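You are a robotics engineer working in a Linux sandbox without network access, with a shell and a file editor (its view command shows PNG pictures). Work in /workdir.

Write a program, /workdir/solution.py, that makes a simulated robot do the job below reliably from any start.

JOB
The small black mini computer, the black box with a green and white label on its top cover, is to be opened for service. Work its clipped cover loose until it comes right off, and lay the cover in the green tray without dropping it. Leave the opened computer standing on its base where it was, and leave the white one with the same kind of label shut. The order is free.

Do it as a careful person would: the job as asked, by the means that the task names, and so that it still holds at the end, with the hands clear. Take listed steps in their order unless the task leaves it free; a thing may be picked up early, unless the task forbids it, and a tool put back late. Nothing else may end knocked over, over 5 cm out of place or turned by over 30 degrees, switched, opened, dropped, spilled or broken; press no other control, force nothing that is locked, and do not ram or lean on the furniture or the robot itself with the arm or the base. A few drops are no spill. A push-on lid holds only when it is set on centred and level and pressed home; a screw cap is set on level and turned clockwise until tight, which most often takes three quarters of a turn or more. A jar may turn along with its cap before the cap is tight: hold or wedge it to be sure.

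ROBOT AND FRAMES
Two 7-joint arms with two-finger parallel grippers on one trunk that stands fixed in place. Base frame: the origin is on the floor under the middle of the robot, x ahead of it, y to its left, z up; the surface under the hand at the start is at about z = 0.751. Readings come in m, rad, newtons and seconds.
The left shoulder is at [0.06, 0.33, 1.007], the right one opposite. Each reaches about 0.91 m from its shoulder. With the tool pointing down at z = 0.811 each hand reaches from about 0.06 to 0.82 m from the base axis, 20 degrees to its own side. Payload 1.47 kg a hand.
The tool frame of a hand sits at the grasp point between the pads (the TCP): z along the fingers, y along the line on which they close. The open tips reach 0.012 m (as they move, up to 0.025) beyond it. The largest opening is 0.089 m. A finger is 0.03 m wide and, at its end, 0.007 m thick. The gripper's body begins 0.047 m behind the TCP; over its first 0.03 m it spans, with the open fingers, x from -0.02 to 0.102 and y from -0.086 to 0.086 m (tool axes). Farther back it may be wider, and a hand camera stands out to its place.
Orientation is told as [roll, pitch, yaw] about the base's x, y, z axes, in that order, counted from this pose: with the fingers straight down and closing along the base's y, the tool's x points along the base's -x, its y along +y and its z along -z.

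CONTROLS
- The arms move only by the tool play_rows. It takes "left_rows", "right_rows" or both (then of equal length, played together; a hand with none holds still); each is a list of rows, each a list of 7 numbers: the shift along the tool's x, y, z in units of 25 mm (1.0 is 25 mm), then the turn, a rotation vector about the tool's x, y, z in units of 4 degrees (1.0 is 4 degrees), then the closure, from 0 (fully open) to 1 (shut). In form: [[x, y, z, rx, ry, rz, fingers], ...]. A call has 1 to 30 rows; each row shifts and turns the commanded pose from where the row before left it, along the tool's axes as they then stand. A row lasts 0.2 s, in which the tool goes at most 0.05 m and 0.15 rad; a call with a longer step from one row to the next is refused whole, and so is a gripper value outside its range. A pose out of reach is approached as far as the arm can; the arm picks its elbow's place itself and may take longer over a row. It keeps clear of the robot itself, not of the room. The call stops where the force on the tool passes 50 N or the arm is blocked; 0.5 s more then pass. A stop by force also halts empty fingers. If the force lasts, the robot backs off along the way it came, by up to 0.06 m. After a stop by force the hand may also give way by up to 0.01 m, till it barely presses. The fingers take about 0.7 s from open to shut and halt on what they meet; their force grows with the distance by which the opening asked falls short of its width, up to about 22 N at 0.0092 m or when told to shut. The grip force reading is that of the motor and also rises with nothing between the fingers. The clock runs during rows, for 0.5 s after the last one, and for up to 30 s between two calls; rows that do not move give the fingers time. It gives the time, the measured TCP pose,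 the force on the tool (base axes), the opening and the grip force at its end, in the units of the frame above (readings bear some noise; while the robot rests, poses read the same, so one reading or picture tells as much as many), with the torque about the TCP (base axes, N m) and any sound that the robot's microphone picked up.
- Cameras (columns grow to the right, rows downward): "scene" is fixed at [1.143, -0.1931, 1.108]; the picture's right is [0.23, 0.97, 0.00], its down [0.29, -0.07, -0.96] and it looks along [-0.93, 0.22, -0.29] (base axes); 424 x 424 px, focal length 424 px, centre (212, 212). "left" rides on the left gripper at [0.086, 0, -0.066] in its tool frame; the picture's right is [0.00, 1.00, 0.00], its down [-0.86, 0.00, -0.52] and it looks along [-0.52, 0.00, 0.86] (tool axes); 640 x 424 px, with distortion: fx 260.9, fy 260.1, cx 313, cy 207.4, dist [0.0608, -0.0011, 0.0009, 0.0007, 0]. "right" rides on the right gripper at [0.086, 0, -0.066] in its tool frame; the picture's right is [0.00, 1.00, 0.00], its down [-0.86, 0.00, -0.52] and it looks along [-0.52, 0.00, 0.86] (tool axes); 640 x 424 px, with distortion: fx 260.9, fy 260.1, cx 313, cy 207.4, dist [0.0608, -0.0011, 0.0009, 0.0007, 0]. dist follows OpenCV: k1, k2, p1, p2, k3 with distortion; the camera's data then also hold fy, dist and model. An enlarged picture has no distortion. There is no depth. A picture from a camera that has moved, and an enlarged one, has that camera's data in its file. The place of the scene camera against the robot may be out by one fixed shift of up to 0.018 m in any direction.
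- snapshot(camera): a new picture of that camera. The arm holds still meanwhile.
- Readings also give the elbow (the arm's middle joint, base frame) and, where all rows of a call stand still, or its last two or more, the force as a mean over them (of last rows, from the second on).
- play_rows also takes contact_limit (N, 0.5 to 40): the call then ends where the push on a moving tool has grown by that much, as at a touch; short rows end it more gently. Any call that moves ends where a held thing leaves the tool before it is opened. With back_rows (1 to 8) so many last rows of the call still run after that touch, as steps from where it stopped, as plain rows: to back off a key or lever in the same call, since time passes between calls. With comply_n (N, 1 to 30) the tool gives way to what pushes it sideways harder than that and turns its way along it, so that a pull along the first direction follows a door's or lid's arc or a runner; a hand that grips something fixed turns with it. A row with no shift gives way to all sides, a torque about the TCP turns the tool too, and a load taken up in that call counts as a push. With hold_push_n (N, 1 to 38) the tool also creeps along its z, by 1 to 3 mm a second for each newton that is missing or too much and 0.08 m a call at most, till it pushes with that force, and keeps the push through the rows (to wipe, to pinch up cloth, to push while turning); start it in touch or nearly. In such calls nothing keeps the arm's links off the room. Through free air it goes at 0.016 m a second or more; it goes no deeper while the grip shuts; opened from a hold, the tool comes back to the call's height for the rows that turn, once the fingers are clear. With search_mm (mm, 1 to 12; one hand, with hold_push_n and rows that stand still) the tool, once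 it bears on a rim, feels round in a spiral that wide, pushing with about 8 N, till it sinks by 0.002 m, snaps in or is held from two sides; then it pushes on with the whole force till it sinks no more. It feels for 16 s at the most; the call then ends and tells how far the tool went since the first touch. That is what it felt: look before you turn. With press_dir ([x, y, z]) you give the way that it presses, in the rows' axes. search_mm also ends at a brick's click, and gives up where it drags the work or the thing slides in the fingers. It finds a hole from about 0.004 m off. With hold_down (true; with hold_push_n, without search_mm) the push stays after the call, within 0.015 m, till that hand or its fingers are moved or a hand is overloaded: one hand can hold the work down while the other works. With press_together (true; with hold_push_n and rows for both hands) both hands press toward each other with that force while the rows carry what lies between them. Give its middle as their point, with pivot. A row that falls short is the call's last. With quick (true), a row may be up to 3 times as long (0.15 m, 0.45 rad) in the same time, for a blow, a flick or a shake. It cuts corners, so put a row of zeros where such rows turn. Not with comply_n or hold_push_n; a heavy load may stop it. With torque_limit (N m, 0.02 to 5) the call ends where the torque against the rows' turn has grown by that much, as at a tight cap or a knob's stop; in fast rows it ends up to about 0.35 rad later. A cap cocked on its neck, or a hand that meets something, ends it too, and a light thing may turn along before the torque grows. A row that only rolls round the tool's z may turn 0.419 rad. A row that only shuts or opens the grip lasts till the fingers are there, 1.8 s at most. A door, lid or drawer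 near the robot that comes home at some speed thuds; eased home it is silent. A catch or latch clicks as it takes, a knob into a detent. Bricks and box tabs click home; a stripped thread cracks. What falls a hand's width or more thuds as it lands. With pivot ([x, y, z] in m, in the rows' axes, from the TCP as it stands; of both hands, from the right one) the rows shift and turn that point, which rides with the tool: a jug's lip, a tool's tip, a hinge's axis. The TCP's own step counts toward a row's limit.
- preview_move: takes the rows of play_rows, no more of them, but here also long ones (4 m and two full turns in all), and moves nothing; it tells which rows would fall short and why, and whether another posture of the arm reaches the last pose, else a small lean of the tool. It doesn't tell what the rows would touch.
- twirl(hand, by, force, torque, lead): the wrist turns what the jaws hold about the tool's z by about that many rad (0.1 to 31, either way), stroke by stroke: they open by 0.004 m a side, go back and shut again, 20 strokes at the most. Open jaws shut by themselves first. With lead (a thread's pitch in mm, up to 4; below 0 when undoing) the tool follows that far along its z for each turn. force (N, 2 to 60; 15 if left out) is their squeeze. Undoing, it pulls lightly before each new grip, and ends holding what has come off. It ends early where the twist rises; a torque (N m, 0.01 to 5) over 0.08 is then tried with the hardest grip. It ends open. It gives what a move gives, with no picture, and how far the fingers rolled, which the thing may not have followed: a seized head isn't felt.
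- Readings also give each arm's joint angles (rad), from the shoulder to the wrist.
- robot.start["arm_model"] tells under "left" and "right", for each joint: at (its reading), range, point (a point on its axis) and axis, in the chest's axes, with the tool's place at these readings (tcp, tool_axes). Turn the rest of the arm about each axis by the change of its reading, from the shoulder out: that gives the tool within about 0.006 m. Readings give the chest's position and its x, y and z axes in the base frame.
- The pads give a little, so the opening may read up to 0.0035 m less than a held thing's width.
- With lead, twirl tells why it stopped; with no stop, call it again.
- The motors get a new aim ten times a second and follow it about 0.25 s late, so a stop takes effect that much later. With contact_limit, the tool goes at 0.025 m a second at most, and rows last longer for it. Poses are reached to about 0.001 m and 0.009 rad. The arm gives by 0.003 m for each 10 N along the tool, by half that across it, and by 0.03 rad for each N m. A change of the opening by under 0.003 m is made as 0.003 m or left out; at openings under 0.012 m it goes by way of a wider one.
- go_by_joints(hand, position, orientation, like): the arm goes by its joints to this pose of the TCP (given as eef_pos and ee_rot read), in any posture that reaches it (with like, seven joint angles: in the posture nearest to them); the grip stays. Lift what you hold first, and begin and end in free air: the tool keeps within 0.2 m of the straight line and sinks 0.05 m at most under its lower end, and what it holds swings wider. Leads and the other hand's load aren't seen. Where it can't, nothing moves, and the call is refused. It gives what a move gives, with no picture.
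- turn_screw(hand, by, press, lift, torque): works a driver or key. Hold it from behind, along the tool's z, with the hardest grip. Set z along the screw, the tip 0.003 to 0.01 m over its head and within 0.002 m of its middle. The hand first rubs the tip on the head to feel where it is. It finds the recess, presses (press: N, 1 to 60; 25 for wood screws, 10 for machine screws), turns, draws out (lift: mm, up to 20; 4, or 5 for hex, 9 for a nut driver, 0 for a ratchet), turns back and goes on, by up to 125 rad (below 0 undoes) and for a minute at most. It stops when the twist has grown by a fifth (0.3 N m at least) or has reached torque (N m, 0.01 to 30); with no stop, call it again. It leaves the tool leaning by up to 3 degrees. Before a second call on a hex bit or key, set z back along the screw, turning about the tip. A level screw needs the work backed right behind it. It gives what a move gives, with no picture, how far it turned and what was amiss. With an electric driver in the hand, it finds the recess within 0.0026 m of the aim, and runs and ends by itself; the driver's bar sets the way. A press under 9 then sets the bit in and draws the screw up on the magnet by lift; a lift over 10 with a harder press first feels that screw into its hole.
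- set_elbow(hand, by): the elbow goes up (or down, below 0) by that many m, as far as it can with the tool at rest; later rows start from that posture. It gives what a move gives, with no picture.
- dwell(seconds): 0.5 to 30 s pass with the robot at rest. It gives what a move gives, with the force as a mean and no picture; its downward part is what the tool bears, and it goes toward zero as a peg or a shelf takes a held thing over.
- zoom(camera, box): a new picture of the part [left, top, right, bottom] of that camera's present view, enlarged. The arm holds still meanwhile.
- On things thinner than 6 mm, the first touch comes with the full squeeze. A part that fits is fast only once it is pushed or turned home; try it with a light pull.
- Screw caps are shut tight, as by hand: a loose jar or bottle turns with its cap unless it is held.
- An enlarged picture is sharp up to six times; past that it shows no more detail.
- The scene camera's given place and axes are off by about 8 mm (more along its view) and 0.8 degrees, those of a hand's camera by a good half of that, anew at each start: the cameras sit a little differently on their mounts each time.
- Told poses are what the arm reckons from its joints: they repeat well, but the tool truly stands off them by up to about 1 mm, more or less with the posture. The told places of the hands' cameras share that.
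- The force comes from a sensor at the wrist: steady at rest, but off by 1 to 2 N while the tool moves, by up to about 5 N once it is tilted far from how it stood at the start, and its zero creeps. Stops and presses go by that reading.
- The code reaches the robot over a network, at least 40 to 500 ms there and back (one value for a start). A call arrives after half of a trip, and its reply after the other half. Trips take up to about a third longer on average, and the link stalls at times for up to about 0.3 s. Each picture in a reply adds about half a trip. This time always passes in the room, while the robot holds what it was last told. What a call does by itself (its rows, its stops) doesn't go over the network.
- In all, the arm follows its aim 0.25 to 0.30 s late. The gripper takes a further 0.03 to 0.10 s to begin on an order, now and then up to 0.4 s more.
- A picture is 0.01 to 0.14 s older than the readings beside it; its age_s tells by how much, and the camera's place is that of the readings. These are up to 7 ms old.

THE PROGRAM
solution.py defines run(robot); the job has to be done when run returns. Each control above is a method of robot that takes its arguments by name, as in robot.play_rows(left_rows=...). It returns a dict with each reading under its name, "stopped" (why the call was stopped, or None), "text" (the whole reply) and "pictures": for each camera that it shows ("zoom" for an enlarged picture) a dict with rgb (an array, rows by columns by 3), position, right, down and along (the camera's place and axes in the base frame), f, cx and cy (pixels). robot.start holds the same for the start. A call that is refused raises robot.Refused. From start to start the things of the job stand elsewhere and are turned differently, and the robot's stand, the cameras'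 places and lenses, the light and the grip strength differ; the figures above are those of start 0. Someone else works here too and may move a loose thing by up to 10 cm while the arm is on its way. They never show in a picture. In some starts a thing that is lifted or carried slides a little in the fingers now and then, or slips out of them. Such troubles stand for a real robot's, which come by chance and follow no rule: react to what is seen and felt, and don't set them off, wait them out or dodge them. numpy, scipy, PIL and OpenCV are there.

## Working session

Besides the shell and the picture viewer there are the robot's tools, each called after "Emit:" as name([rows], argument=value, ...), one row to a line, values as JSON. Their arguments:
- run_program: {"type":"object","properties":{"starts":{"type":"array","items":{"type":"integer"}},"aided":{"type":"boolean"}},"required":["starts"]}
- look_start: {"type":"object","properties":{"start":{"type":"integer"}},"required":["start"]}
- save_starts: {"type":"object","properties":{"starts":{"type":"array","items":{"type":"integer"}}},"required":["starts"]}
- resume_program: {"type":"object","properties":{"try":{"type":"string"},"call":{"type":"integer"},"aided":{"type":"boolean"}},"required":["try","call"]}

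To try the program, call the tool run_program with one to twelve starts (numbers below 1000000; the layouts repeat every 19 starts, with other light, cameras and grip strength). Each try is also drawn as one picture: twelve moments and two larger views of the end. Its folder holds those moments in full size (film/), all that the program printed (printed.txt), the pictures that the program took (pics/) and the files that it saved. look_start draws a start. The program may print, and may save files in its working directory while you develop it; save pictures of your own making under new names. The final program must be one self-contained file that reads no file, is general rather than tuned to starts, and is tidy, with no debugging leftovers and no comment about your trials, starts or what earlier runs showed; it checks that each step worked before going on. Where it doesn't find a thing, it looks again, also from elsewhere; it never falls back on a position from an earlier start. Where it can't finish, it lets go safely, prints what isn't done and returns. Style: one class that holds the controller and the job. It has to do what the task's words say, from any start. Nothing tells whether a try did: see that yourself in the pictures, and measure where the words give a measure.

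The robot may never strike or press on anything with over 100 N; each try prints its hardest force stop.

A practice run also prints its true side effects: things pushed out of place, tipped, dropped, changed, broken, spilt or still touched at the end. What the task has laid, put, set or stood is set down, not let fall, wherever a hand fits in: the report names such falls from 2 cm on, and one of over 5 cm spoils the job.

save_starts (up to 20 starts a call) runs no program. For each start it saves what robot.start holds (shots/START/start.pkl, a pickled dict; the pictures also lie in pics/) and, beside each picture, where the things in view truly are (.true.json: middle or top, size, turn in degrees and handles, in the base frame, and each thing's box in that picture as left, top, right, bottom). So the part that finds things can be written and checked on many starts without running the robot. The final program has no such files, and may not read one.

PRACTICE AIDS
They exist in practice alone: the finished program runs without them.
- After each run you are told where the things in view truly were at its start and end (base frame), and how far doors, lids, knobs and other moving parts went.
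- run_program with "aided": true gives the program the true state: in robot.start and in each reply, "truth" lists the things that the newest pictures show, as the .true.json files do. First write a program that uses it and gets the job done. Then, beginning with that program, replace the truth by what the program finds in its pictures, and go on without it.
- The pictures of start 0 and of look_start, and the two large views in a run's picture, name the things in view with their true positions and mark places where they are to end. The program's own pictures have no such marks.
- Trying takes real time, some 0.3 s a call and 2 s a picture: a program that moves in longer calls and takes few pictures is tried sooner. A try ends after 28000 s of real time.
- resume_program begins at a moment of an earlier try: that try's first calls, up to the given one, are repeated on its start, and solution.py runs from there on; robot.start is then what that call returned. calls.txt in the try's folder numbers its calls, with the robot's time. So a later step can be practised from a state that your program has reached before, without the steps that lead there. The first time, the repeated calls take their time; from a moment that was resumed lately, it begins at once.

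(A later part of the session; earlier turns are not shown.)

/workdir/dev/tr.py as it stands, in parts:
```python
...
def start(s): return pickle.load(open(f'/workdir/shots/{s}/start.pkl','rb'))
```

View /workdir/dev/m0.png

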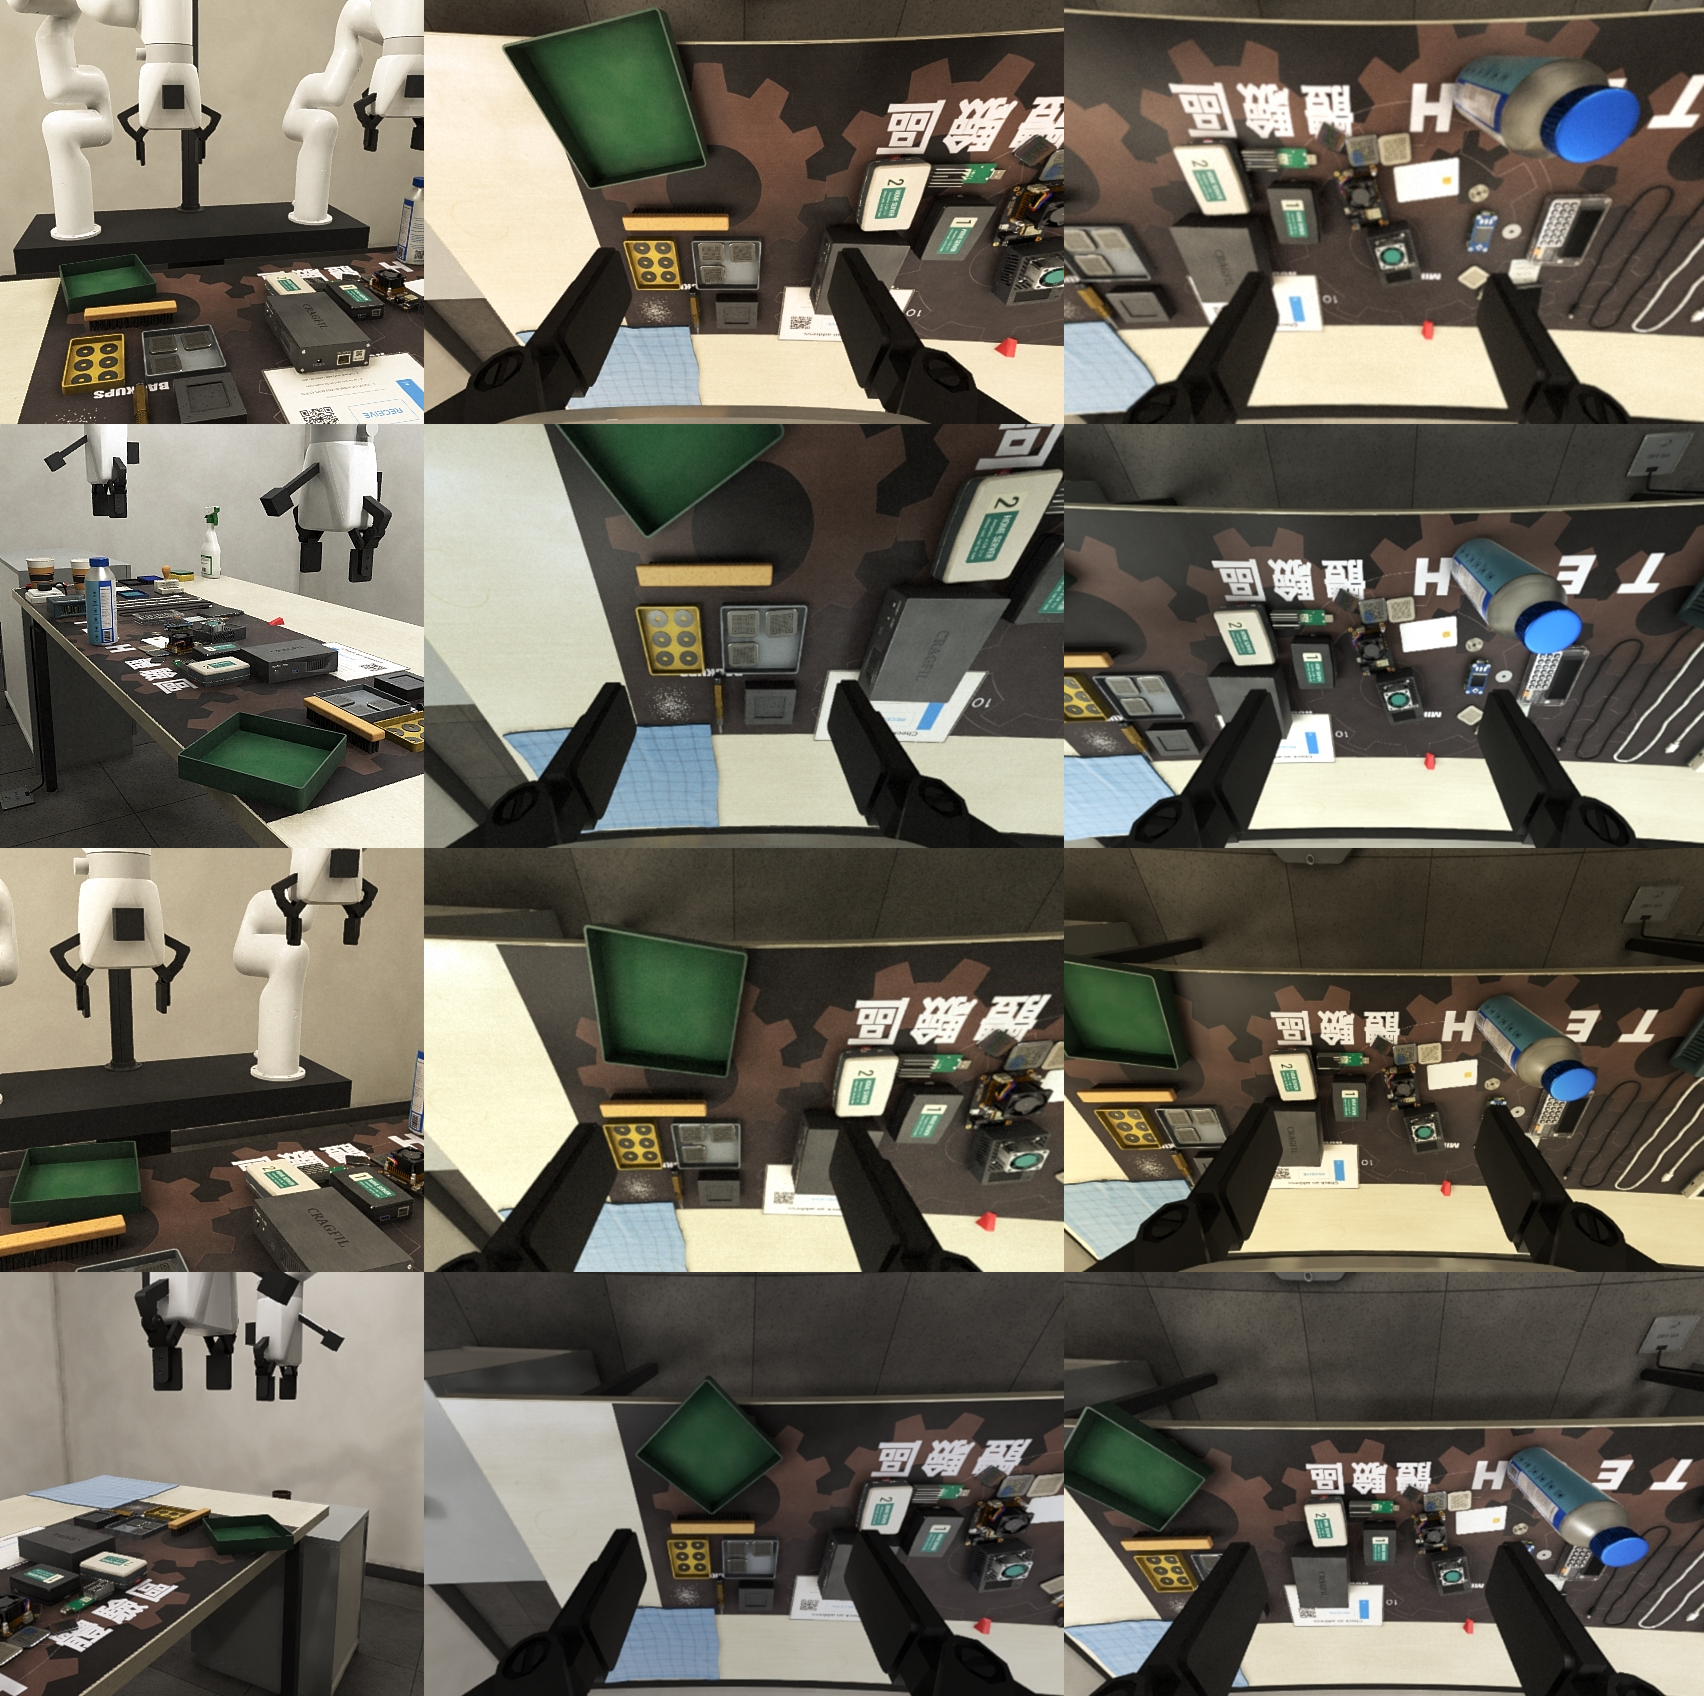

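View /workdir/dev/m12.png

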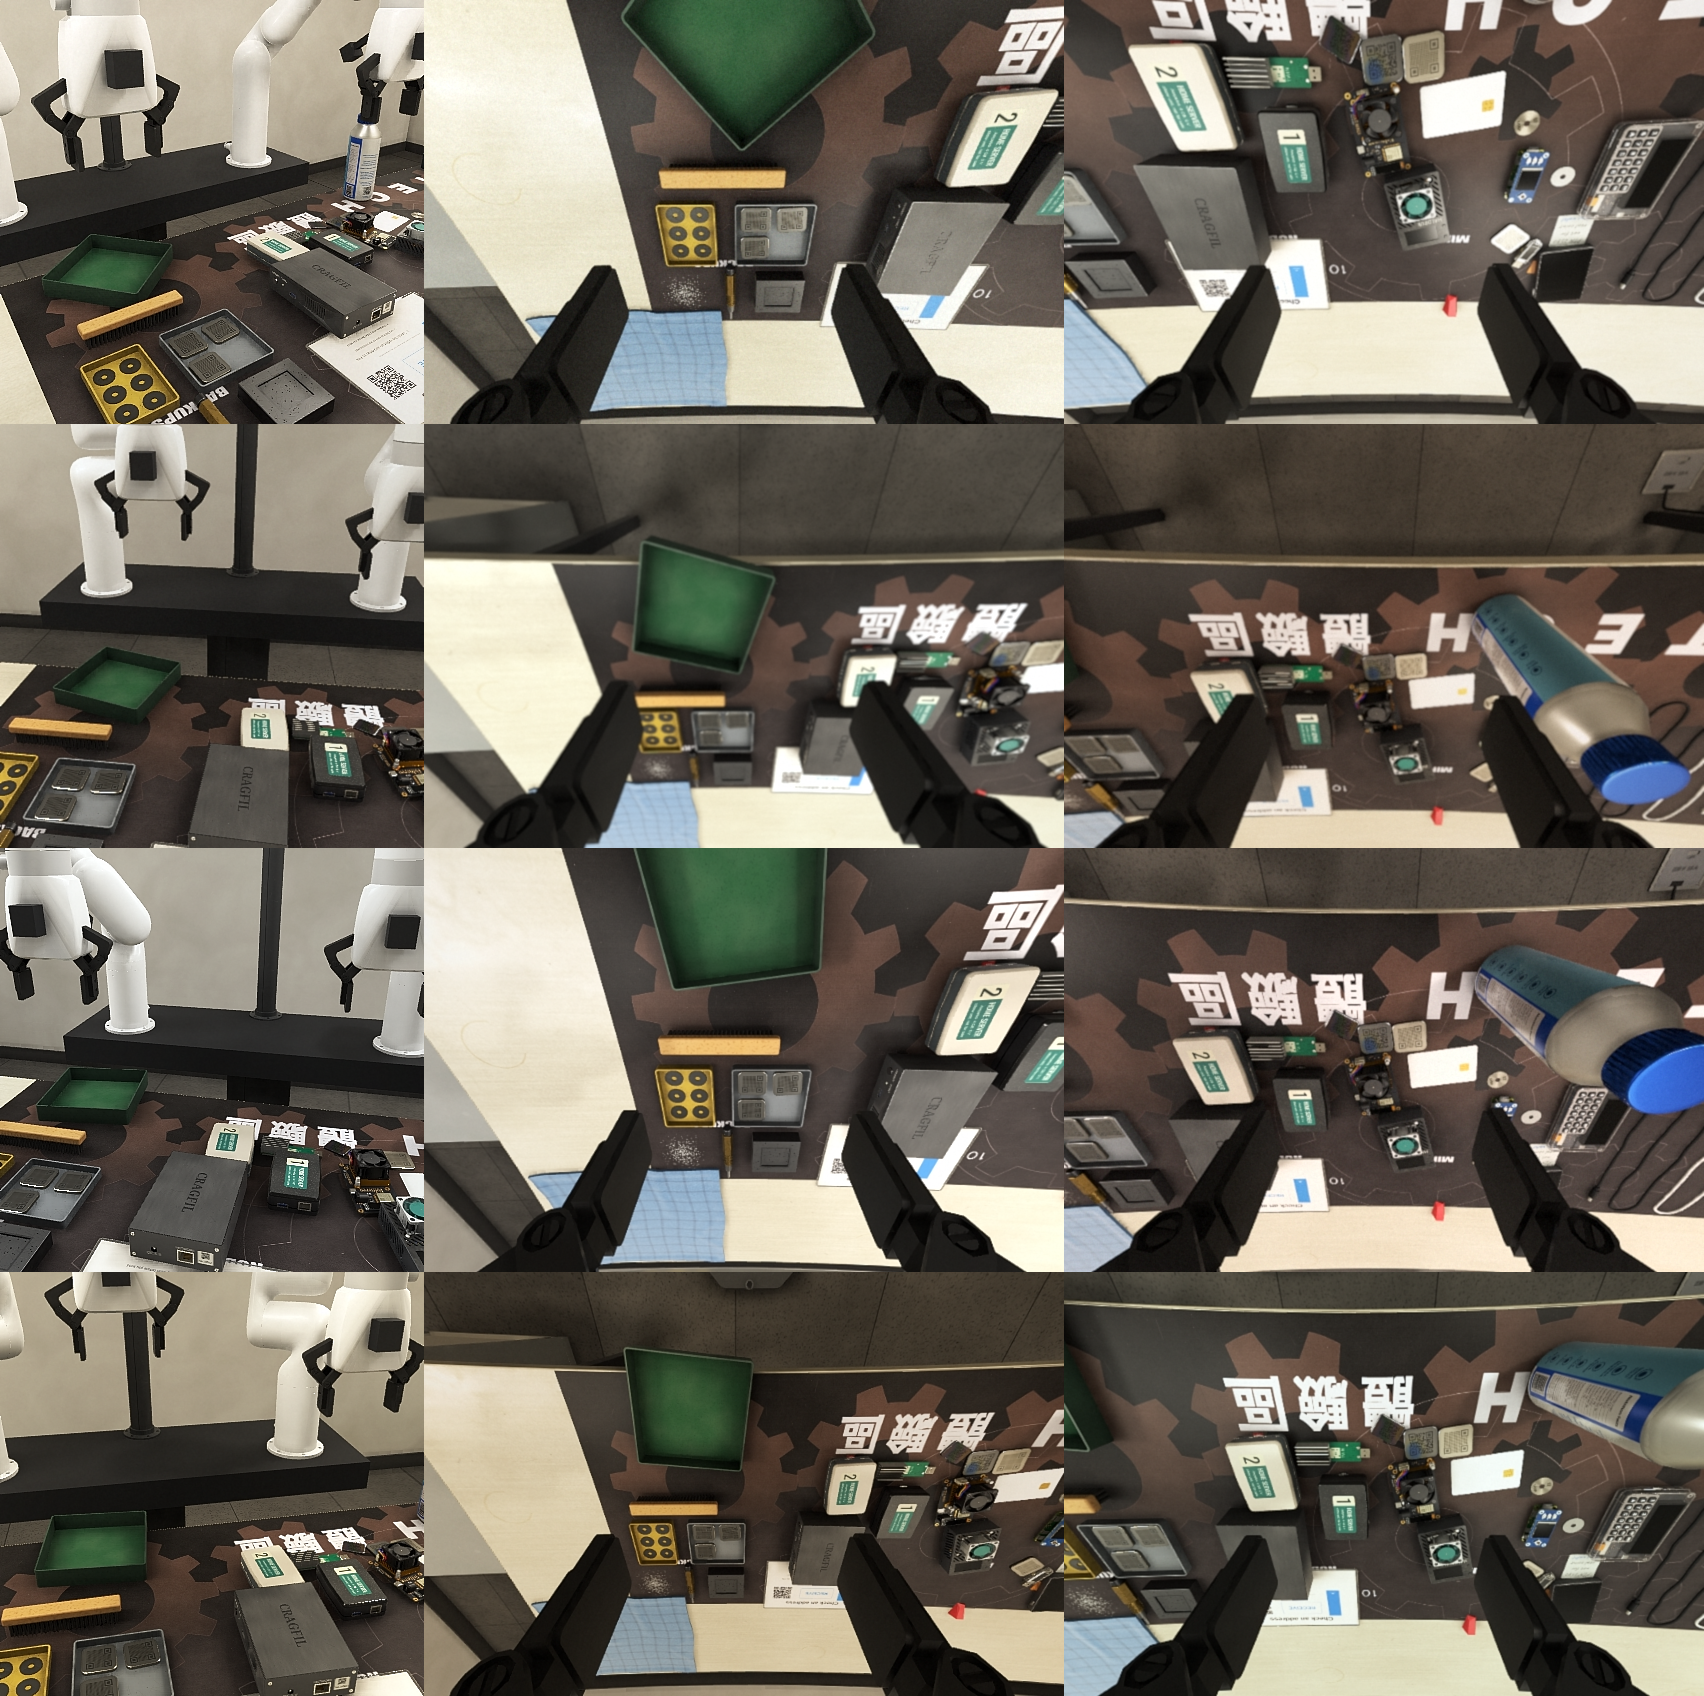

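```bash
cd /workdir; cat > dev/lib.py <<'E'
import numpy as np, cv2, pickle
from scipy.spatial.transform import Rotation as Rot
R0=np.diag([-1.,1.,-1.])
def ori(r=0,p=0,y=0): return Rot.from_euler('xyz',[r,p,y],degrees=True).as_matrix()@R0
class Dev:
    def __init__(s,robot):
        s.r=robot; s.last=robot.start; s.grip={h:None for h in('left','right')}; s.n=0
        for h in s.grip: s.grip[h]=0.0
    def pose(s,h):
        return np.array(s.last[h+'_eef_pos']), Rot.from_euler('xyz',s.last[h+'_ee_rot']).as_matrix()@R0
    def rows(s,h,p,R=None,g=None,step=0.04,astep=0.13,n=None):
        p0,Ra=s.pose(h)
        if R is None: R=Ra
        if g is not None: s.grip[h]=g
        rv=Rot.from_matrix(Ra.T@R).as_rotvec(); d=np.array(p)-p0
        if n is None: n=max(1,int(np.ceil(max(np.linalg.norm(d)/step,np.linalg.norm(rv)/astep))))
        out=[];Rc=Ra
        for i in range(n):
            out.append([*(Rc.T@d/n/0.025),*(np.degrees(rv/n)/4),s.grip[h]])
            Rc=Rc@Rot.from_rotvec(rv/n).as_matrix()
        return [[float(x) for x in r] for r in out]
    def rep(s,tag=''):
        l=s.last
        print(tag,'t=%.1f'%l['time'],'stop',l['stopped'])
        for h in('left','right'):
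            print('   ',h,l[h+'_eef_pos'],np.degrees(l[h+'_ee_rot']).round(1),'F',l[h+'_force'],'T',l[h+'_wrist_torque'],'w',l[h+'_grip_width'],l[h+'_grip_force'])
        extra=[x for x in l['text'].split('\n') if not x.startswith(('left_','right_','time','chest'))]
        if extra: print('   ',extra)
    def play(s,tag='',**k):
        s.last=s.r.play_rows(**k); s.rep(tag); return s.last
    def go(s,h,p,R=None,g=None,step=0.04,astep=0.13,n=None,tag='',**k):
        rows=s.rows(h,p,R,g,step,astep,n)
        for i in range(0,len(rows),30):
            s.play(tag,**{h+'_rows':rows[i:i+30]},**k)
            if s.last['stopped']: break
        return s.last
    def setgrip(s,h,g,tag='grip'):
        s.grip[h]=g; return s.play(tag,**{h+'_rows':[[0,0,0,0,0,0,g]]*2})
    def snap(s,c,name):
        r=s.r.snapshot(camera=c); p=r['pictures'][c]; s.keep(p,name,r); return r
    def zoom(s,c,box,name):
        r=s.r.zoom(camera=c,box=[int(b) for b in box]); p=r['pictures']['zoom']; s.keep(p,name,r); return r
    def keep(s,p,name,r):
        cv2.imwrite(name+'.png',p['rgb'][:,:,::-1]); pickle.dump((p,r.get('truth')),open(name+'.pkl','wb'))
    def thing(s,name,r=None):
        for t in (r or s.r.start)['truth']:
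            if t['name']==name and 'centre' in t: return t
def proj(pic,P):
    d=np.atleast_2d(P)-pic['position']; z=d@pic['along']; x=d@pic['right']/z; y=d@pic['down']/z
    if 'dist' in pic:
        k1,k2,p1,p2,k3=pic['dist']; r2=x*x+y*y; k=1+k1*r2+k2*r2**2+k3*r2**3
        x,y=x*k+2*p1*x*y+p2*(r2+2*x*x), y*k+p1*(r2+2*y*y)+2*p2*x*y
    return np.c_[pic['f']*x+pic['cx'],pic.get('fy',pic['f'])*y+pic['cy']]
E
cat > dev/e1.py <<'E'
def run(robot):
    d=Dev(robot)
    print(type(robot.start['truth']), str(robot.start['truth'])[:300])
    c=np.array([0.583,0.169,0.778])
    def zm(h,name,P=c,hw=107):
        r=d.snap(h,name)
        u,v=proj(r['pictures'][h],P)[0]
        r=d.zoom(h,[max(0,u-hw),max(0,v-hw),min(640,u+hw),min(424,v+hw)],name+'z')
        print({k:(v if k!='rgb' else v.shape) for k,v in r['pictures']['zoom'].items()})
    d.go('left',[0.583,0.169,0.98],ori())
    d.go('left',[0.583,0.169,0.86],ori())
    zm('left','a')
    # camera straight down
    d.go('left',[0.56,0.169,0.86],ori(0,31,0))
    zm('left','b')
    d.go('left',[0.583,0.169,0.83],ori(0,0,0))
    zm('left','c')
    d.go('left',[0.583,0.169,0.98],ori(0,0,0))
    d.go('left',[0.583,0.20,0.98],ori(0,0,-90))
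    d.go('left',[0.583,0.20,0.84],ori(0,0,-90))
    zm('left','d')
    d.go('left',[0.583,0.20,1.0],ori(0,0,-90))
    d.go('left',[0.55,0.35,1.05],ori(0,0,0))
    d.go('right',[0.583,0.10,0.98],ori(0,0,90))
    d.go('right',[0.583,0.12,0.84],ori(0,0,90))
    zm('right','e')
    d.zoom('scene',[310,250,400,340],'f')
E
cat dev/lib.py dev/e1.py > solution.py
```

```text
(no output)
```

Emit:
run_program(starts=[0], aided=true)

```text
start 0: the program ran to its end; ended at 29 s after 22 calls; force stops 0; side effects: none; picture: runs/002_start0/film.png
truly, at the start (base frame, m): black mini computer middle [0.583, 0.169, 0.762], turned 0.0 degrees; black computer lid middle [0.583, 0.169, 0.774], turned 0.0 degrees; green dice tray top [0.425, -0.242, 0.753], turned 102.0 degrees; water can cap middle [0.423, 0.401, 0.926], turned 21.0 degrees; water can middle [0.423, 0.401, 0.841], turned 21.0 degrees; bare miner board fan middle [0.543, 0.263, 0.779], turned to 0.0 degrees (shut 0.0, open 360.0); bare miner board middle [0.564, 0.263, 0.769], turned 13.0 degrees; blued backup plate middle [0.494, 0.265, 0.753], turned 8.0 degrees; square blank backup plate middle [0.492, 0.306, 0.753], turned 8.0 degrees; small heat-tinted plate middle [0.477, 0.226, 0.753], turned -30.0 degrees; green dice tray middle [0.425, -0.242, 0.765], turned 12.0 degrees; bench dust brush middle [0.565, -0.2, 0.766], turned 90.0 degrees; white chip card middle [0.538, 0.352, 0.751], turned 9.0 degrees; cased miner fan middle [0.639, 0.305, 0.784], turned to 0.0 degrees (shut 0.0, open 360.0); black server memory card middle [0.54, 0.169, 0.755], turned -90.0 degrees; green stick miner middle [0.504, 0.161, 0.759], turned 0.0 degrees
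truly, at the end (base frame, m): black mini computer middle [0.583, 0.169, 0.762], turned 0.0 degrees; black computer lid middle [0.583, 0.169, 0.774], turned 0.0 degrees; green dice tray top [0.425, -0.242, 0.753], turned 102.0 degrees; water can cap middle [0.423, 0.401, 0.926], turned 21.0 degrees; white computer lid middle [0.53, 0.077, 0.774], turned 3.0 degrees; node power button middle [0.604, 0.008, 0.771], slid to -0.0 (shut 0.0, open 0.001); white mini computer middle [0.53, 0.077, 0.762], turned 3.0 degrees; grey node computer middle [0.663, 0.057, 0.772], turned -2.0 degrees; green stick miner middle [0.504, 0.161, 0.759], turned 0.0 degrees; water can middle [0.423, 0.401, 0.841], turned 21.0 degrees; black server memory card middle [0.54, 0.169, 0.755], turned -90.0 degrees; cased miner fan middle [0.639, 0.305, 0.784], turned to 0.0 degrees (shut 0.0, open 360.0); bare miner board fan middle [0.543, 0.263, 0.779], turned to 0.0 degrees (shut 0.0, open 360.0); spare backup plate middle [0.636, -0.111, 0.755], turned 4.0 degrees; white chip card middle [0.538, 0.352, 0.751], turned 9.0 degrees; bare miner board middle [0.564, 0.263, 0.769], turned 13.0 degrees
truly, parts that move: bare miner board fan turns from 0 (shut) to 360 (open) degrees: 0 at the start, 0 to 0 on the way, 0 at the end; cased miner fan turns from 0 (shut) to 360 (open) degrees: 0 at the start, 0 to 0 on the way, 0 at the end; node power button slides from 0 (shut) to 1 (open) mm: -0 at the start, -0 to -0 on the way, -0 at the end; miner board reset button slides from 0 (shut) to 0 (open) mm: -0 at the start, -0 to -0 on the way, -0 at the end; miner board page button slides from 0 (shut) to 0 (open) mm: -0 at the start, -0 to -0 on the way, -0 at the end; cased miner page button slides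 from 0 (shut) to 1 (open) mm: -0 at the start, -0 to -0 on the way, -0 at the end
1
    right [0.4463, -0.1195, 0.9946] [0.  0.  0.1] F [0.1, 0.2, -0.4] T [-0.05, 0.02, 0.01] w 0.0888 0.1
    ['left hand out of reach, approached as far as the arm can: row 1 (row 1: joint 7 at its end (1 is at the shoulder); short by 0.027 m and 0.122 rad)', "left joints allow a turn about the tool's z of: [0.0, -6.109]"]
{'position': array([0.531 , 0.2572, 1.045 ]), 'right': array([ 8.072e-01,  5.902e-01, -6.000e-04]), 'down': array([ 0.5056, -0.6908,  0.5168]), 'along': array([ 0.3047, -0.4175, -0.8561]), 'f': 520.9, 'cx': 339.4, 'cy': 303.3, 'age_s': 0.041, 'rgb': (422, 640, 3)}
 t=19.7 stop None
    left [0.5821, 0.1872, 0.9781] [  0.    0.  -53.8] F [-0.1, 0.1, -0.1] T [-0.02, -0.01, 0.01] w 0.0888 0.1
    right [0.4463, -0.1195, 0.9946] [0.  0.  0.1] F [0.0, 0.5, -0.1] T [-0.08, 0.01, 0.0] w 0.0888 0.1
    ['left hand out of reach, approached as far as the arm can: row 1 (row 1: joint 7 at its end (1 is at the shoulder); short by 0.005 m and 0.122 rad)', "left joints allow a turn about the tool's z of: [0.0, -6.109]"]
 t=23.0 stop None
    left [0.5515, 0.3506, 1.0504] [-0.1 -0.2 -0.2] F [0.1, 0.0, 0.2] T [0.0, 0.01, 0.01] w 0.0888 0.1
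    right [0.4464, -0.1197, 0.9945] [0.  0.  0.1] F [0.0, 0.3, -0.2] T [-0.05, 0.01, 0.0] w 0.0888 0.2
    ["left joints allow a turn about the tool's z of: [0.698, -6.109]"]
 t=26.2 stop None
    left [0.5517, 0.3514, 1.0503] [-0.1 -0.2 -0.1] F [-0.3, 0.2, 0.4] T [-0.03, -0.03, 0.0] w 0.0888 0.1
    right [0.5479, 0.0398, 0.9847] [ 0.2 -0.3 65.7] F [0.0, 0.1, 0.0] T [-0.03, -0.01, 0.0] w 0.0888 0.1
    ['right hand out of reach, approached as far as the arm can: row 10 (row 10: joint 7 at its end (1 is at the shoulder); short by 0.01 m and 0.07 rad)', "right joints allow a turn about the tool's z of: [6.283, 0.0]"]
 t=27.4 stop None
    left [0.5519, 0.3507, 1.0501] [-0.1 -0.2 -0.2] F [0.1, 0.4, 0.1] T [-0.06, 0.0, 0.0] w 0.0888 0.0
    right [0.5468, 0.0429, 0.9814] [ 0.  -0.2 65.8] F [-0.6, 0.2, -0.5] T [-0.03, -0.08, 0.02] w 0.0888 0.1
    ['right hand out of reach, approached as far as the arm can: row 1 (row 1: joint 7 at its end (1 is at the shoulder); short by 0.031 m and 0.087 rad)', "right joints allow a turn about the tool's z of: [6.109, 0.0]"]
{'position': array([ 0.5112, -0.0367,  1.0476]), 'right': array([-9.120e-01,  4.102e-01,  7.000e-04]), 'down': array([0.351 , 0.7796, 0.5186]), 'along': array([ 0.2122,  0.4732, -0.855 ]), 'f': 520.5, 'cx': 293.0, 'cy': 144.2, 'age_s': 0.049, 'rgb': (422, 640, 3)}
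```

```bash
cd /workdir; ls runs/002_start0 runs/002_start0/*/; cat runs/002_start0/calls.txt | cut -c1-200; head -30 runs/002_start0/printed.txt | cut -c1-300; python3 - <<'E'
from PIL import Image
W=Image.new('RGB',(1280,424*3))
for i,n in enumerate(['az','bz','cz','dz','ez','c']):
    W.paste(Image.open(f'/workdir/runs/002_start0/{n}.png'),(640*(i%2),424*(i//2)))
W.save('/workdir/dev/v.png')
E
```

```text
runs/002_start0:
a.pkl
a.png
az.pkl
az.png
b.pkl
b.png
bz.pkl
bz.png
c.pkl
c.png
calls.txt
cz.pkl
cz.png
d.pkl
d.png
dz.pkl
dz.png
e.pkl
e.png
ez.pkl
ez.png
f.pkl
f.png
film
film.png
pics
printed.txt
solution.py

runs/002_start0/film/:
00_0s.png
01_7s.png
02_7s.png
03_13s.png
04_13s.png
05_18s.png
06_18s.png
07_23s.png
08_23s.png
09_28s.png
10_28s.png
11_29s.png

runs/002_start0/pics/:
000_left.json
000_left.png
000_right.json
000_right.png
000_scene.json
000_scene.png
003_left.json
003_left.png
004_zoom.json
004_zoom.png
007_left.json
007_left.png
008_zoom.json
008_zoom.png
010_left.json
010_left.png
011_zoom.json
011_zoom.png
016_left.json
016_left.png
018_zoom.json
018_zoom.png
024_right.json
024_right.png
025_zoom.json
025_zoom.png
027_zoom.json
027_zoom.png
1 1.8 s play_rows
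2 3.5 s play_rows
3 3.9 s snapshot
4 4.4 s zoom
5 6.7 s play_rows
6 7.0 s snapshot
7 7.6 s zoom
8 9.7 s play_rows
9 10.1 s snapshot
10 10.7 s zoom
11 12.6 s play_rows
12 16.2 s play_rows
13 17.4 s play_rows
14 17.8 s snapshot
15 18.4 s zoom
16 19.7 s play_rows
17 23.0 s play_rows
18 26.2 s play_rows
19 27.4 s play_rows
20 27.7 s snapshot
21 28.3 s zoom
22 29.0 s zoom
<class 'list'> [{'name': 'black mini computer', 'centre': [0.583, 0.169, 0.762], 'size': [0.093, 0.062, 0.022], 'yaw': 0.0, 'tilt': 0, 'foot_top_z': [0.751, 0.773]}, {'name': 'black computer lid', 'centre': [0.583, 0.169, 0.774], 'size': [0.094, 0.064, 0.009], 'yaw': 0.0, 'tilt': 0, 'foot_top_z': [0
 t=1.8 stop None
    left [0.5838, 0.1695, 0.9804] [0.2 0.  0. ] F [0.3, 0.2, 0.4] T [-0.03, 0.03, 0.0] w 0.0888 0.0
    right [0.4463, -0.1196, 0.9946] [0.  0.  0.1] F [-0.4, 0.3, -0.3] T [-0.04, -0.06, 0.0] w 0.0888 0.1
    ["left joints allow a turn about the tool's z of: [0.0, -6.283]"]
 t=3.5 stop None
    left [0.5827, 0.1681, 0.8599] [-0.2  0.   0. ] F [-0.1, 0.2, 0.6] T [-0.02, -0.01, 0.0] w 0.0888 0.1
    right [0.4462, -0.1197, 0.9945] [0.  0.  0.1] F [-0.6, -0.1, 0.2] T [0.01, -0.08, 0.0] w 0.0888 0.1
    ["left joints allow a turn about the tool's z of: [0.0, -6.283]"]
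{'position': array([0.4959, 0.1685, 0.9266]), 'right': array([ 0.0014,  1.    , -0.005 ]), 'down': array([0.856 , 0.0013, 0.517 ]), 'along': array([ 0.517 , -0.005 , -0.8559]), 'f': 518.6, 'cx': 316.2, 'cy': 218.0, 'age_s': 0.036, 'rgb': (422, 640, 3)}
 t=6.7 stop None
    left [0.5602, 0.1697, 0.8603] [-0.2 30.7 -0.2] F [0.0, 0.3, 0.7] T [-0.04, -0.05, 0.02] w 0.0888 0.0
    right [0.4462, -0.1197, 0.9946] [0.  0.  0.1] F [-0.4, 0.2, 0.4] T [-0.03, -0.05, 0.0] w 0.0888 0.1
    ["left joints allow a turn about the tool's z of: [0.0, -6.283]"]
{'position': array([0.5196, 0.1701, 0.9614]), 'right': array([ 0.0019,  1.    , -0.004 ]), 'down': array([ 1.    , -0.0019,  0.0049]), 'along': array([ 0.0049, -0.004 , -1.    ]), 'f': 529.2, 'cx': 322.1, 'cy': 37.4, 'age_s': 0.042, 'rgb': (422, 640, 3)}
 t=9.7 stop None
    left [0.5831, 0.1692, 0.8297] [0.1 0.3 0. ] F [0.2, 0.3, 0.4] T [-0.04, 0.02, 0.0] w 0.0888 0.0
    right [0.4464, -0.1197, 0.9945] [0.  0.1 0.1] F [-0.4, 0.1, -0.2] T [-0.02, -0.05, 0.01] w 0.0888 0.1
    ["left joints allow a turn about the tool's z of: [0.175, -6.283]"]
{'position': array([0.4966, 0.1688, 0.8968]), 'right': array([4.0e-04, 1.0e+00, 3.3e-03]), 'down': array([ 0.8588, -0.0021,  0.5123]), 'along': array([ 0.5123,  0.0026, -0.8588]), 'f': 519.5, 'cx': 322.1, 'cy': 167.5, 'age_s': 0.057, 'rgb': (422, 640, 3)}
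 t=12.6 stop None
    left [0.5817, 0.1687, 0.9795] [0. 0. 0.] F [0.0, 0.2, -0.3] T [-0.03, 0.0, 0.0] w 0.0888 0.0
    right [0.4464, -0.1197, 0.9945] [0.  0.  0.1] F [-0.1, 0.5, 0.2] T [-0.07, -0.01, 0.0] w 0.0888 0.0
    ["left joints allow a turn about the tool's z of: [0.175, -6.283]"]
 t=16.2 stop None
    left [0.583, 0.1869, 0.979] [  0.    0.  -53.8] F [0.0, 0.2, 0.1] T [-0.04, 0.01, 0.01] w 0.0888 0.1
    right [0.4463, -0.1195, 0.9947] [0.  0.  0.1] F [-0.1, 0.1, -0.3] T [-0.03, -0.01, 0.01] w 0.0888 0.0
    ['left hand out of reach, approached as far as the arm can: row 9 (row 9: joint 7 at its end (1 is at the shoulder); short by 0.002 m and 0.122 rad)', "left joints allow a turn about the tool's z of: [0.0, -6.109]"]
 t=17.4 stop None
    left [0.5822, 0.1872, 0.9783] [  0.   -0.1 -53.8] F [-0.1, 0.1, -0.1] T [-0.03, -0.01, 0.01] w 0.0888 0.1
```

View /workdir/dev/v.png

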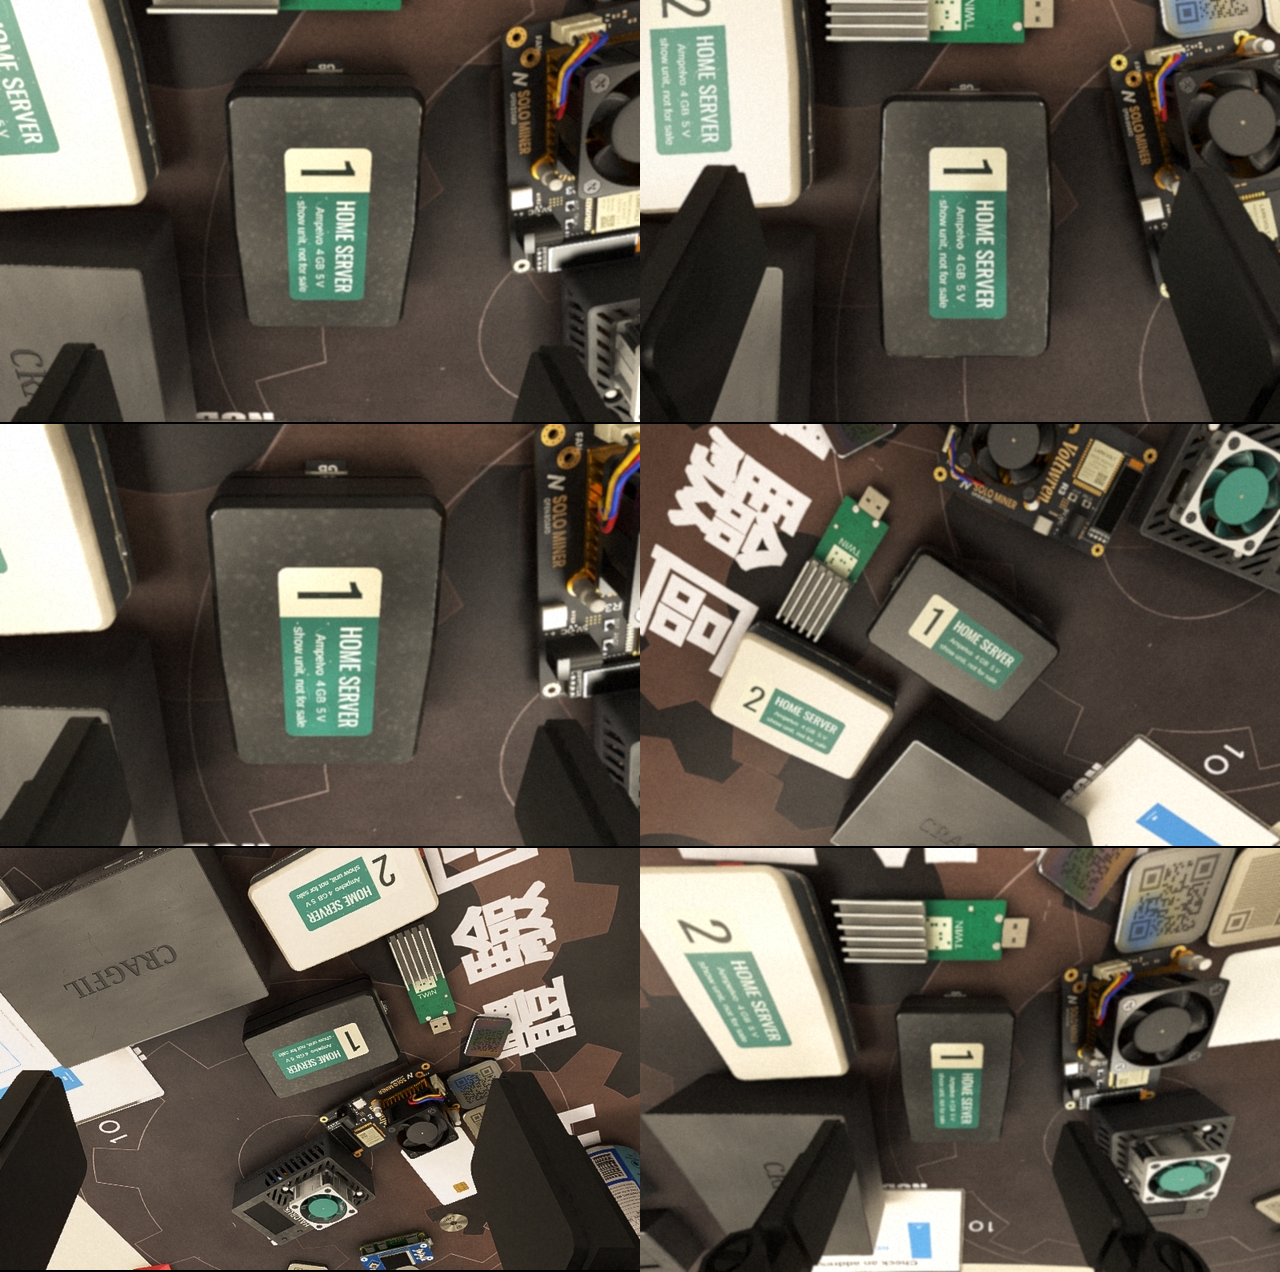

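```bash
cd /workdir; cat > dev/e2.py <<'E'
def run(robot):
    d=Dev(robot)
    d.go('right',[0.42,-0.05,0.80],ori())
    for g in (0,0.1,0.2,0.28,0.5,0.95):
        d.setgrip('right',g)
        d.go('right',[0.42,-0.05,0.785],ori())
        d.go('right',[0.42,-0.05,0.75],ori(),step=0.002,contact_limit=3,tag='TOUCH %.2f'%g)
        d.go('right',[0.42,-0.05,0.79],ori())
    d.setgrip('right',0)
    d.go('right',[0.45,-0.1,0.95],ori())
    d.go('left',[0.583,0.169,0.98],ori(),g=0.08)
    d.go('left',[0.583,0.169,0.83],ori())
    d.go('left',[0.583,0.169,0.791],ori(),step=0.01)
    d.snap('left','a')
    d.zoom('scene',[310,250,400,340],'a2')
    d.setgrip('left',0.5)
    d.snap('left','b')
    d.zoom('scene',[310,250,400,340],'b2')
    d.go('left',[0.583,0.169,0.795],ori(),step=0.001)
    d.last=robot.dwell(seconds=1); d.rep('dwell')
    d.go('left',[0.583,0.169,0.83],ori(),step=0.004)
    d.last=robot.dwell(seconds=1); d.rep('dwell')
    d.snap('left','c')
    d.zoom('scene',[310,210,400,300],'c2')
E
cat dev/lib.py dev/e2.py > solution.py
```

```text
(no output)
```

Emit:
run_program(starts=[0], aided=true)

```text
start 0: the program ran to its end; ended at 67 s after 41 calls; force stops 0; side effects: black computer was pushed out of place; black computer/cap is still touched; picture: runs/003_start0/film.png
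truly, at the start (base frame, m): black mini computer middle [0.583, 0.169, 0.762], turned 0.0 degrees; black computer lid middle [0.583, 0.169, 0.774], turned 0.0 degrees; green dice tray top [0.425, -0.242, 0.753], turned 102.0 degrees; water can cap middle [0.423, 0.401, 0.926], turned 21.0 degrees; water can middle [0.423, 0.401, 0.841], turned 21.0 degrees; bare miner board fan middle [0.543, 0.263, 0.779], turned to 0.0 degrees (shut 0.0, open 360.0); bare miner board middle [0.564, 0.263, 0.769], turned 13.0 degrees; blued backup plate middle [0.494, 0.265, 0.753], turned 8.0 degrees; square blank backup plate middle [0.492, 0.306, 0.753], turned 8.0 degrees; small heat-tinted plate middle [0.477, 0.226, 0.753], turned -30.0 degrees; green dice tray middle [0.425, -0.242, 0.765], turned 12.0 degrees; bench dust brush middle [0.565, -0.2, 0.766], turned 90.0 degrees; white chip card middle [0.538, 0.352, 0.751], turned 9.0 degrees; cased miner fan middle [0.639, 0.305, 0.784], turned to 0.0 degrees (shut 0.0, open 360.0); black server memory card middle [0.54, 0.169, 0.755], turned -90.0 degrees; green stick miner middle [0.504, 0.161, 0.759], turned 0.0 degrees
truly, at the end (base frame, m): black mini computer middle [0.583, 0.169, 0.801], turned 0.0 degrees; black computer lid middle [0.583, 0.169, 0.813], turned 0.0 degrees; green dice tray top [0.425, -0.242, 0.753], turned 102.0 degrees; black server memory card middle [0.54, 0.169, 0.794], turned -90.0 degrees; green stick miner middle [0.504, 0.161, 0.759], turned 0.0 degrees; bare miner board fan middle [0.543, 0.263, 0.779], turned to 0.0 degrees (shut 0.0, open 360.0); bare miner board middle [0.564, 0.263, 0.769], turned 13.0 degrees; white computer lid middle [0.53, 0.077, 0.774], turned 3.0 degrees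; white mini computer middle [0.53, 0.077, 0.762], turned 3.0 degrees; small heat-tinted plate middle [0.477, 0.226, 0.753], turned -30.0 degrees; grey node computer middle [0.663, 0.057, 0.772], turned -2.0 degrees; blued backup plate middle [0.494, 0.265, 0.753], turned 8.0 degrees; red server memory card middle [0.488, 0.074, 0.755], turned -87.0 degrees; cased miner fan middle [0.639, 0.305, 0.784], turned to 0.0 degrees (shut 0.0, open 360.0); node power button middle [0.604, 0.008, 0.771], slid to -0.0 (shut 0.0, open 0.001); cased miner middle [0.66, 0.312, 0.772], turned 15.0 degrees
truly, parts that move: bare miner board fan turns from 0 (shut) to 360 (open) degrees: 0 at the start, 0 to 0 on the way, 0 at the end; cased miner fan turns from 0 (shut) to 360 (open) degrees: 0 at the start, 0 to 0 on the way, 0 at the end; node power button slides from 0 (shut) to 1 (open) mm: -0 at the start, -0 to -0 on the way, -0 at the end; miner board reset button slides from 0 (shut) to 0 (open) mm: -0 at the start, -0 to -0 on the way, -0 at the end; miner board page button slides from 0 (shut) to 0 (open) mm: -0 at the start, -0 to -0 on the way, -0 at the end
0 stop None
    left [0.4767, 0.2852, 1.0134] [0. 0. 0.] F [0.1, 0.2, 0.1] T [-0.03, 0.01, 0.0] w 0.0888 0.1
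    right [0.4498, -0.1008, 0.9502] [0.1 0.  0.1] F [-0.3, 0.0, -0.2] T [0.0, -0.03, 0.0] w 0.0888 0.1
    ["right joints allow a turn about the tool's z of: [5.585, -0.349]"]
 t=48.8 stop None
    left [0.5832, 0.1699, 0.9799] [-0.1  0.1  0. ] F [0.0, 0.3, -0.1] T [-0.04, -0.01, -0.01] w 0.0819 0.1
    right [0.45, -0.1003, 0.9501] [0.  0.  0.1] F [-0.1, 0.7, -0.2] T [-0.11, -0.02, 0.0] w 0.0888 0.0
    ["left joints allow a turn about the tool's z of: [0.0, -6.283]"]
 t=51.2 stop None
    left [0.5832, 0.1679, 0.8302] [0. 0. 0.] F [0.1, 0.0, 0.0] T [0.0, 0.02, 0.0] w 0.0819 0.0
    right [0.4501, -0.1004, 0.9501] [0.  0.  0.1] F [-0.1, 0.2, -0.5] T [-0.03, -0.02, 0.0] w 0.0888 0.2
    ["left joints allow a turn about the tool's z of: [0.0, -6.283]"]
 t=53.0 stop None
    left [0.5834, 0.1694, 0.7911] [0. 0. 0.] F [0.2, 0.1, 0.1] T [-0.02, 0.02, 0.01] w 0.0819 0.0
    right [0.45, -0.1004, 0.9501] [0.  0.  0.1] F [-0.1, -0.1, -0.4] T [0.01, -0.01, 0.0] w 0.0888 0.1
    ["left joints allow a turn about the tool's z of: [0.873, -6.283]"]
grip t=55.7 stop None
    left [0.5833, 0.1696, 0.7909] [-0.1 -0.1  0. ] F [-0.1, 0.2, 0.5] T [-0.06, -0.01, 0.0] w 0.064 21.7
    right [0.45, -0.1004, 0.9501] [0.  0.  0.1] F [0.2, 0.0, -0.2] T [-0.01, 0.03, 0.0] w 0.0888 0.2
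    ["left joints allow a turn about the tool's z of: [0.873, -6.283]"]
 t=58.8 stop None
    left [0.5828, 0.1686, 0.7948] [0. 0. 0.] F [0.0, 0.1, -1.0] T [-0.01, 0.0, 0.0] w 0.064 21.7
    right [0.45, -0.1004, 0.9501] [0.  0.  0.1] F [-0.1, 0.3, -0.4] T [-0.04, -0.01, 0.0] w 0.0888 0.2
    ["left joints allow a turn about the tool's z of: [0.873, -6.283]"]
dwell t=60.6 stop None
    left [0.5827, 0.169, 0.7948] [ 0.  -0.1  0. ] F [0.1, 0.0, -1.0] T [0.0, 0.01, 0.0] w 0.064 22.2
    right [0.4501, -0.1004, 0.9501] [0.  0.  0.1] F [0.0, 0.2, -0.4] T [-0.03, 0.01, 0.0] w 0.0888 0.1
 t=63.3 stop None
    left [0.5832, 0.1688, 0.8303] [ 0.  -0.1  0. ] F [0.3, 0.0, -0.8] T [0.0, 0.02, 0.0] w 0.064 21.9
    right [0.45, -0.1004, 0.9501] [0.  0.  0.1] F [-0.3, 0.3, -0.2] T [-0.05, -0.04, 0.0] w 0.0888 0.2
    ["left joints allow a turn about the tool's z of: [0.175, -6.283]"]
dwell t=65.3 stop None
    left [0.5831, 0.1688, 0.8301] [ 0.  -0.1  0. ] F [0.1, 0.0, -0.9] T [-0.01, 0.02, 0.0] w 0.064 21.6
    right [0.45, -0.1004, 0.95] [0.  0.  0.1] F [0.1, 0.3, -0.4] T [-0.05, 0.01, 0.0] w 0.0888 0.0
```

```bash
cd /workdir; grep -A3 TOUCH runs/003_start0/printed.txt | grep -v '  left' | cut -c1-250; cat > dev/mont.py <<'E'
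import sys
from PIL import Image
d=sys.argv[1]; cols=int(sys.argv[2]); ns=sys.argv[3:]
W=Image.new('RGB',(640*cols,424*((len(ns)+cols-1)//cols)))
for i,n in enumerate(ns):
    W.paste(Image.open(f'{d}/{n}.png'),(640*(i%cols),424*(i//cols)))
W.save('/workdir/dev/v.png')
E
python3 dev/mont.py runs/003_start0 2 b b2 c c2
```

```text
TOUCH 0.00 t=7.9 stop stopped in row 13 (right hand): the force on the tool changed by as much as was asked; the commanded pose now lies on the row's line, as far along as the tool got
    right [0.4208, -0.0498, 0.7629] [0.  0.1 0. ] F [-0.1, 0.4, 0.1] T [-0.07, 0.0, 0.01] w 0.0888 0.1
    ["right joints allow a turn about the tool's z of: [6.283, -1.222]", "stopped in row 13 (right hand): the force on the tool changed by as much as was asked; the commanded pose now lies on the row's line, as far along as the tool got"]
--
TOUCH 0.10 t=14.9 stop stopped in row 12 (right hand): the force on the tool changed by as much as was asked; the commanded pose now lies on the row's line, as far along as the tool got
    right [0.4201, -0.0493, 0.7663] [0.  0.  0.1] F [-0.2, 0.3, 0.5] T [-0.03, -0.02, 0.0] w 0.08 0.0
    ["right joints allow a turn about the tool's z of: [6.283, -1.222]", "stopped in row 12 (right hand): the force on the tool changed by as much as was asked; the commanded pose now lies on the row's line, as far along as the tool got"]
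--
TOUCH 0.20 t=21.6 stop stopped in row 10 (right hand): the force on the tool changed by as much as was asked; the commanded pose now lies on the row's line, as far along as the tool got
    right [0.4204, -0.0492, 0.7691] [0.  0.1 0.1] F [-0.2, -0.2, 0.4] T [0.03, -0.04, 0.02] w 0.0708 0.6
    ["right joints allow a turn about the tool's z of: [6.283, -1.222]", "stopped in row 10 (right hand): the force on the tool changed by as much as was asked; the commanded pose now lies on the row's line, as far along as the tool got"]
--
TOUCH 0.28 t=28.2 stop stopped in row 9 (right hand): the force on the tool changed by as much as was asked; the commanded pose now lies on the row's line, as far along as the tool got
    right [0.4204, -0.05, 0.7709] [0. 0. 0.] F [-0.3, -0.2, 0.4] T [-0.03, -0.02, 0.01] w 0.064 0.3
    ["right joints allow a turn about the tool's z of: [6.283, -1.222]", "stopped in row 9 (right hand): the force on the tool changed by as much as was asked; the commanded pose now lies on the row's line, as far along as the tool got"]
--
TOUCH 0.50 t=34.7 stop stopped in row 8 (right hand): the force on the tool changed by as much as was asked; the commanded pose now lies on the row's line, as far along as the tool got
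    right [0.4199, -0.0497, 0.7745] [-0.1  0.2  0. ] F [-0.3, -0.1, 0.0] T [-0.01, -0.03, 0.01] w 0.0441 0.1
    ["right joints allow a turn about the tool's z of: [6.283, -1.222]", "stopped in row 8 (right hand): the force on the tool changed by as much as was asked; the commanded pose now lies on the row's line, as far along as the tool got"]
--
TOUCH 0.95 t=40.8 stop stopped in row 7 (right hand): the force on the tool changed by as much as was asked; the commanded pose now lies on the row's line, as far along as the tool got
    right [0.42, -0.0495, 0.7757] [-0.2 -0.2  0. ] F [-0.3, 0.1, 0.1] T [0.02, -0.03, 0.0] w 0.004 0.1
    ["right joints allow a turn about the tool's z of: [6.283, -1.222]", "stopped in row 7 (right hand): the force on the tool changed by as much as was asked; the commanded pose now lies on the row's line, as far along as the tool got"]
```

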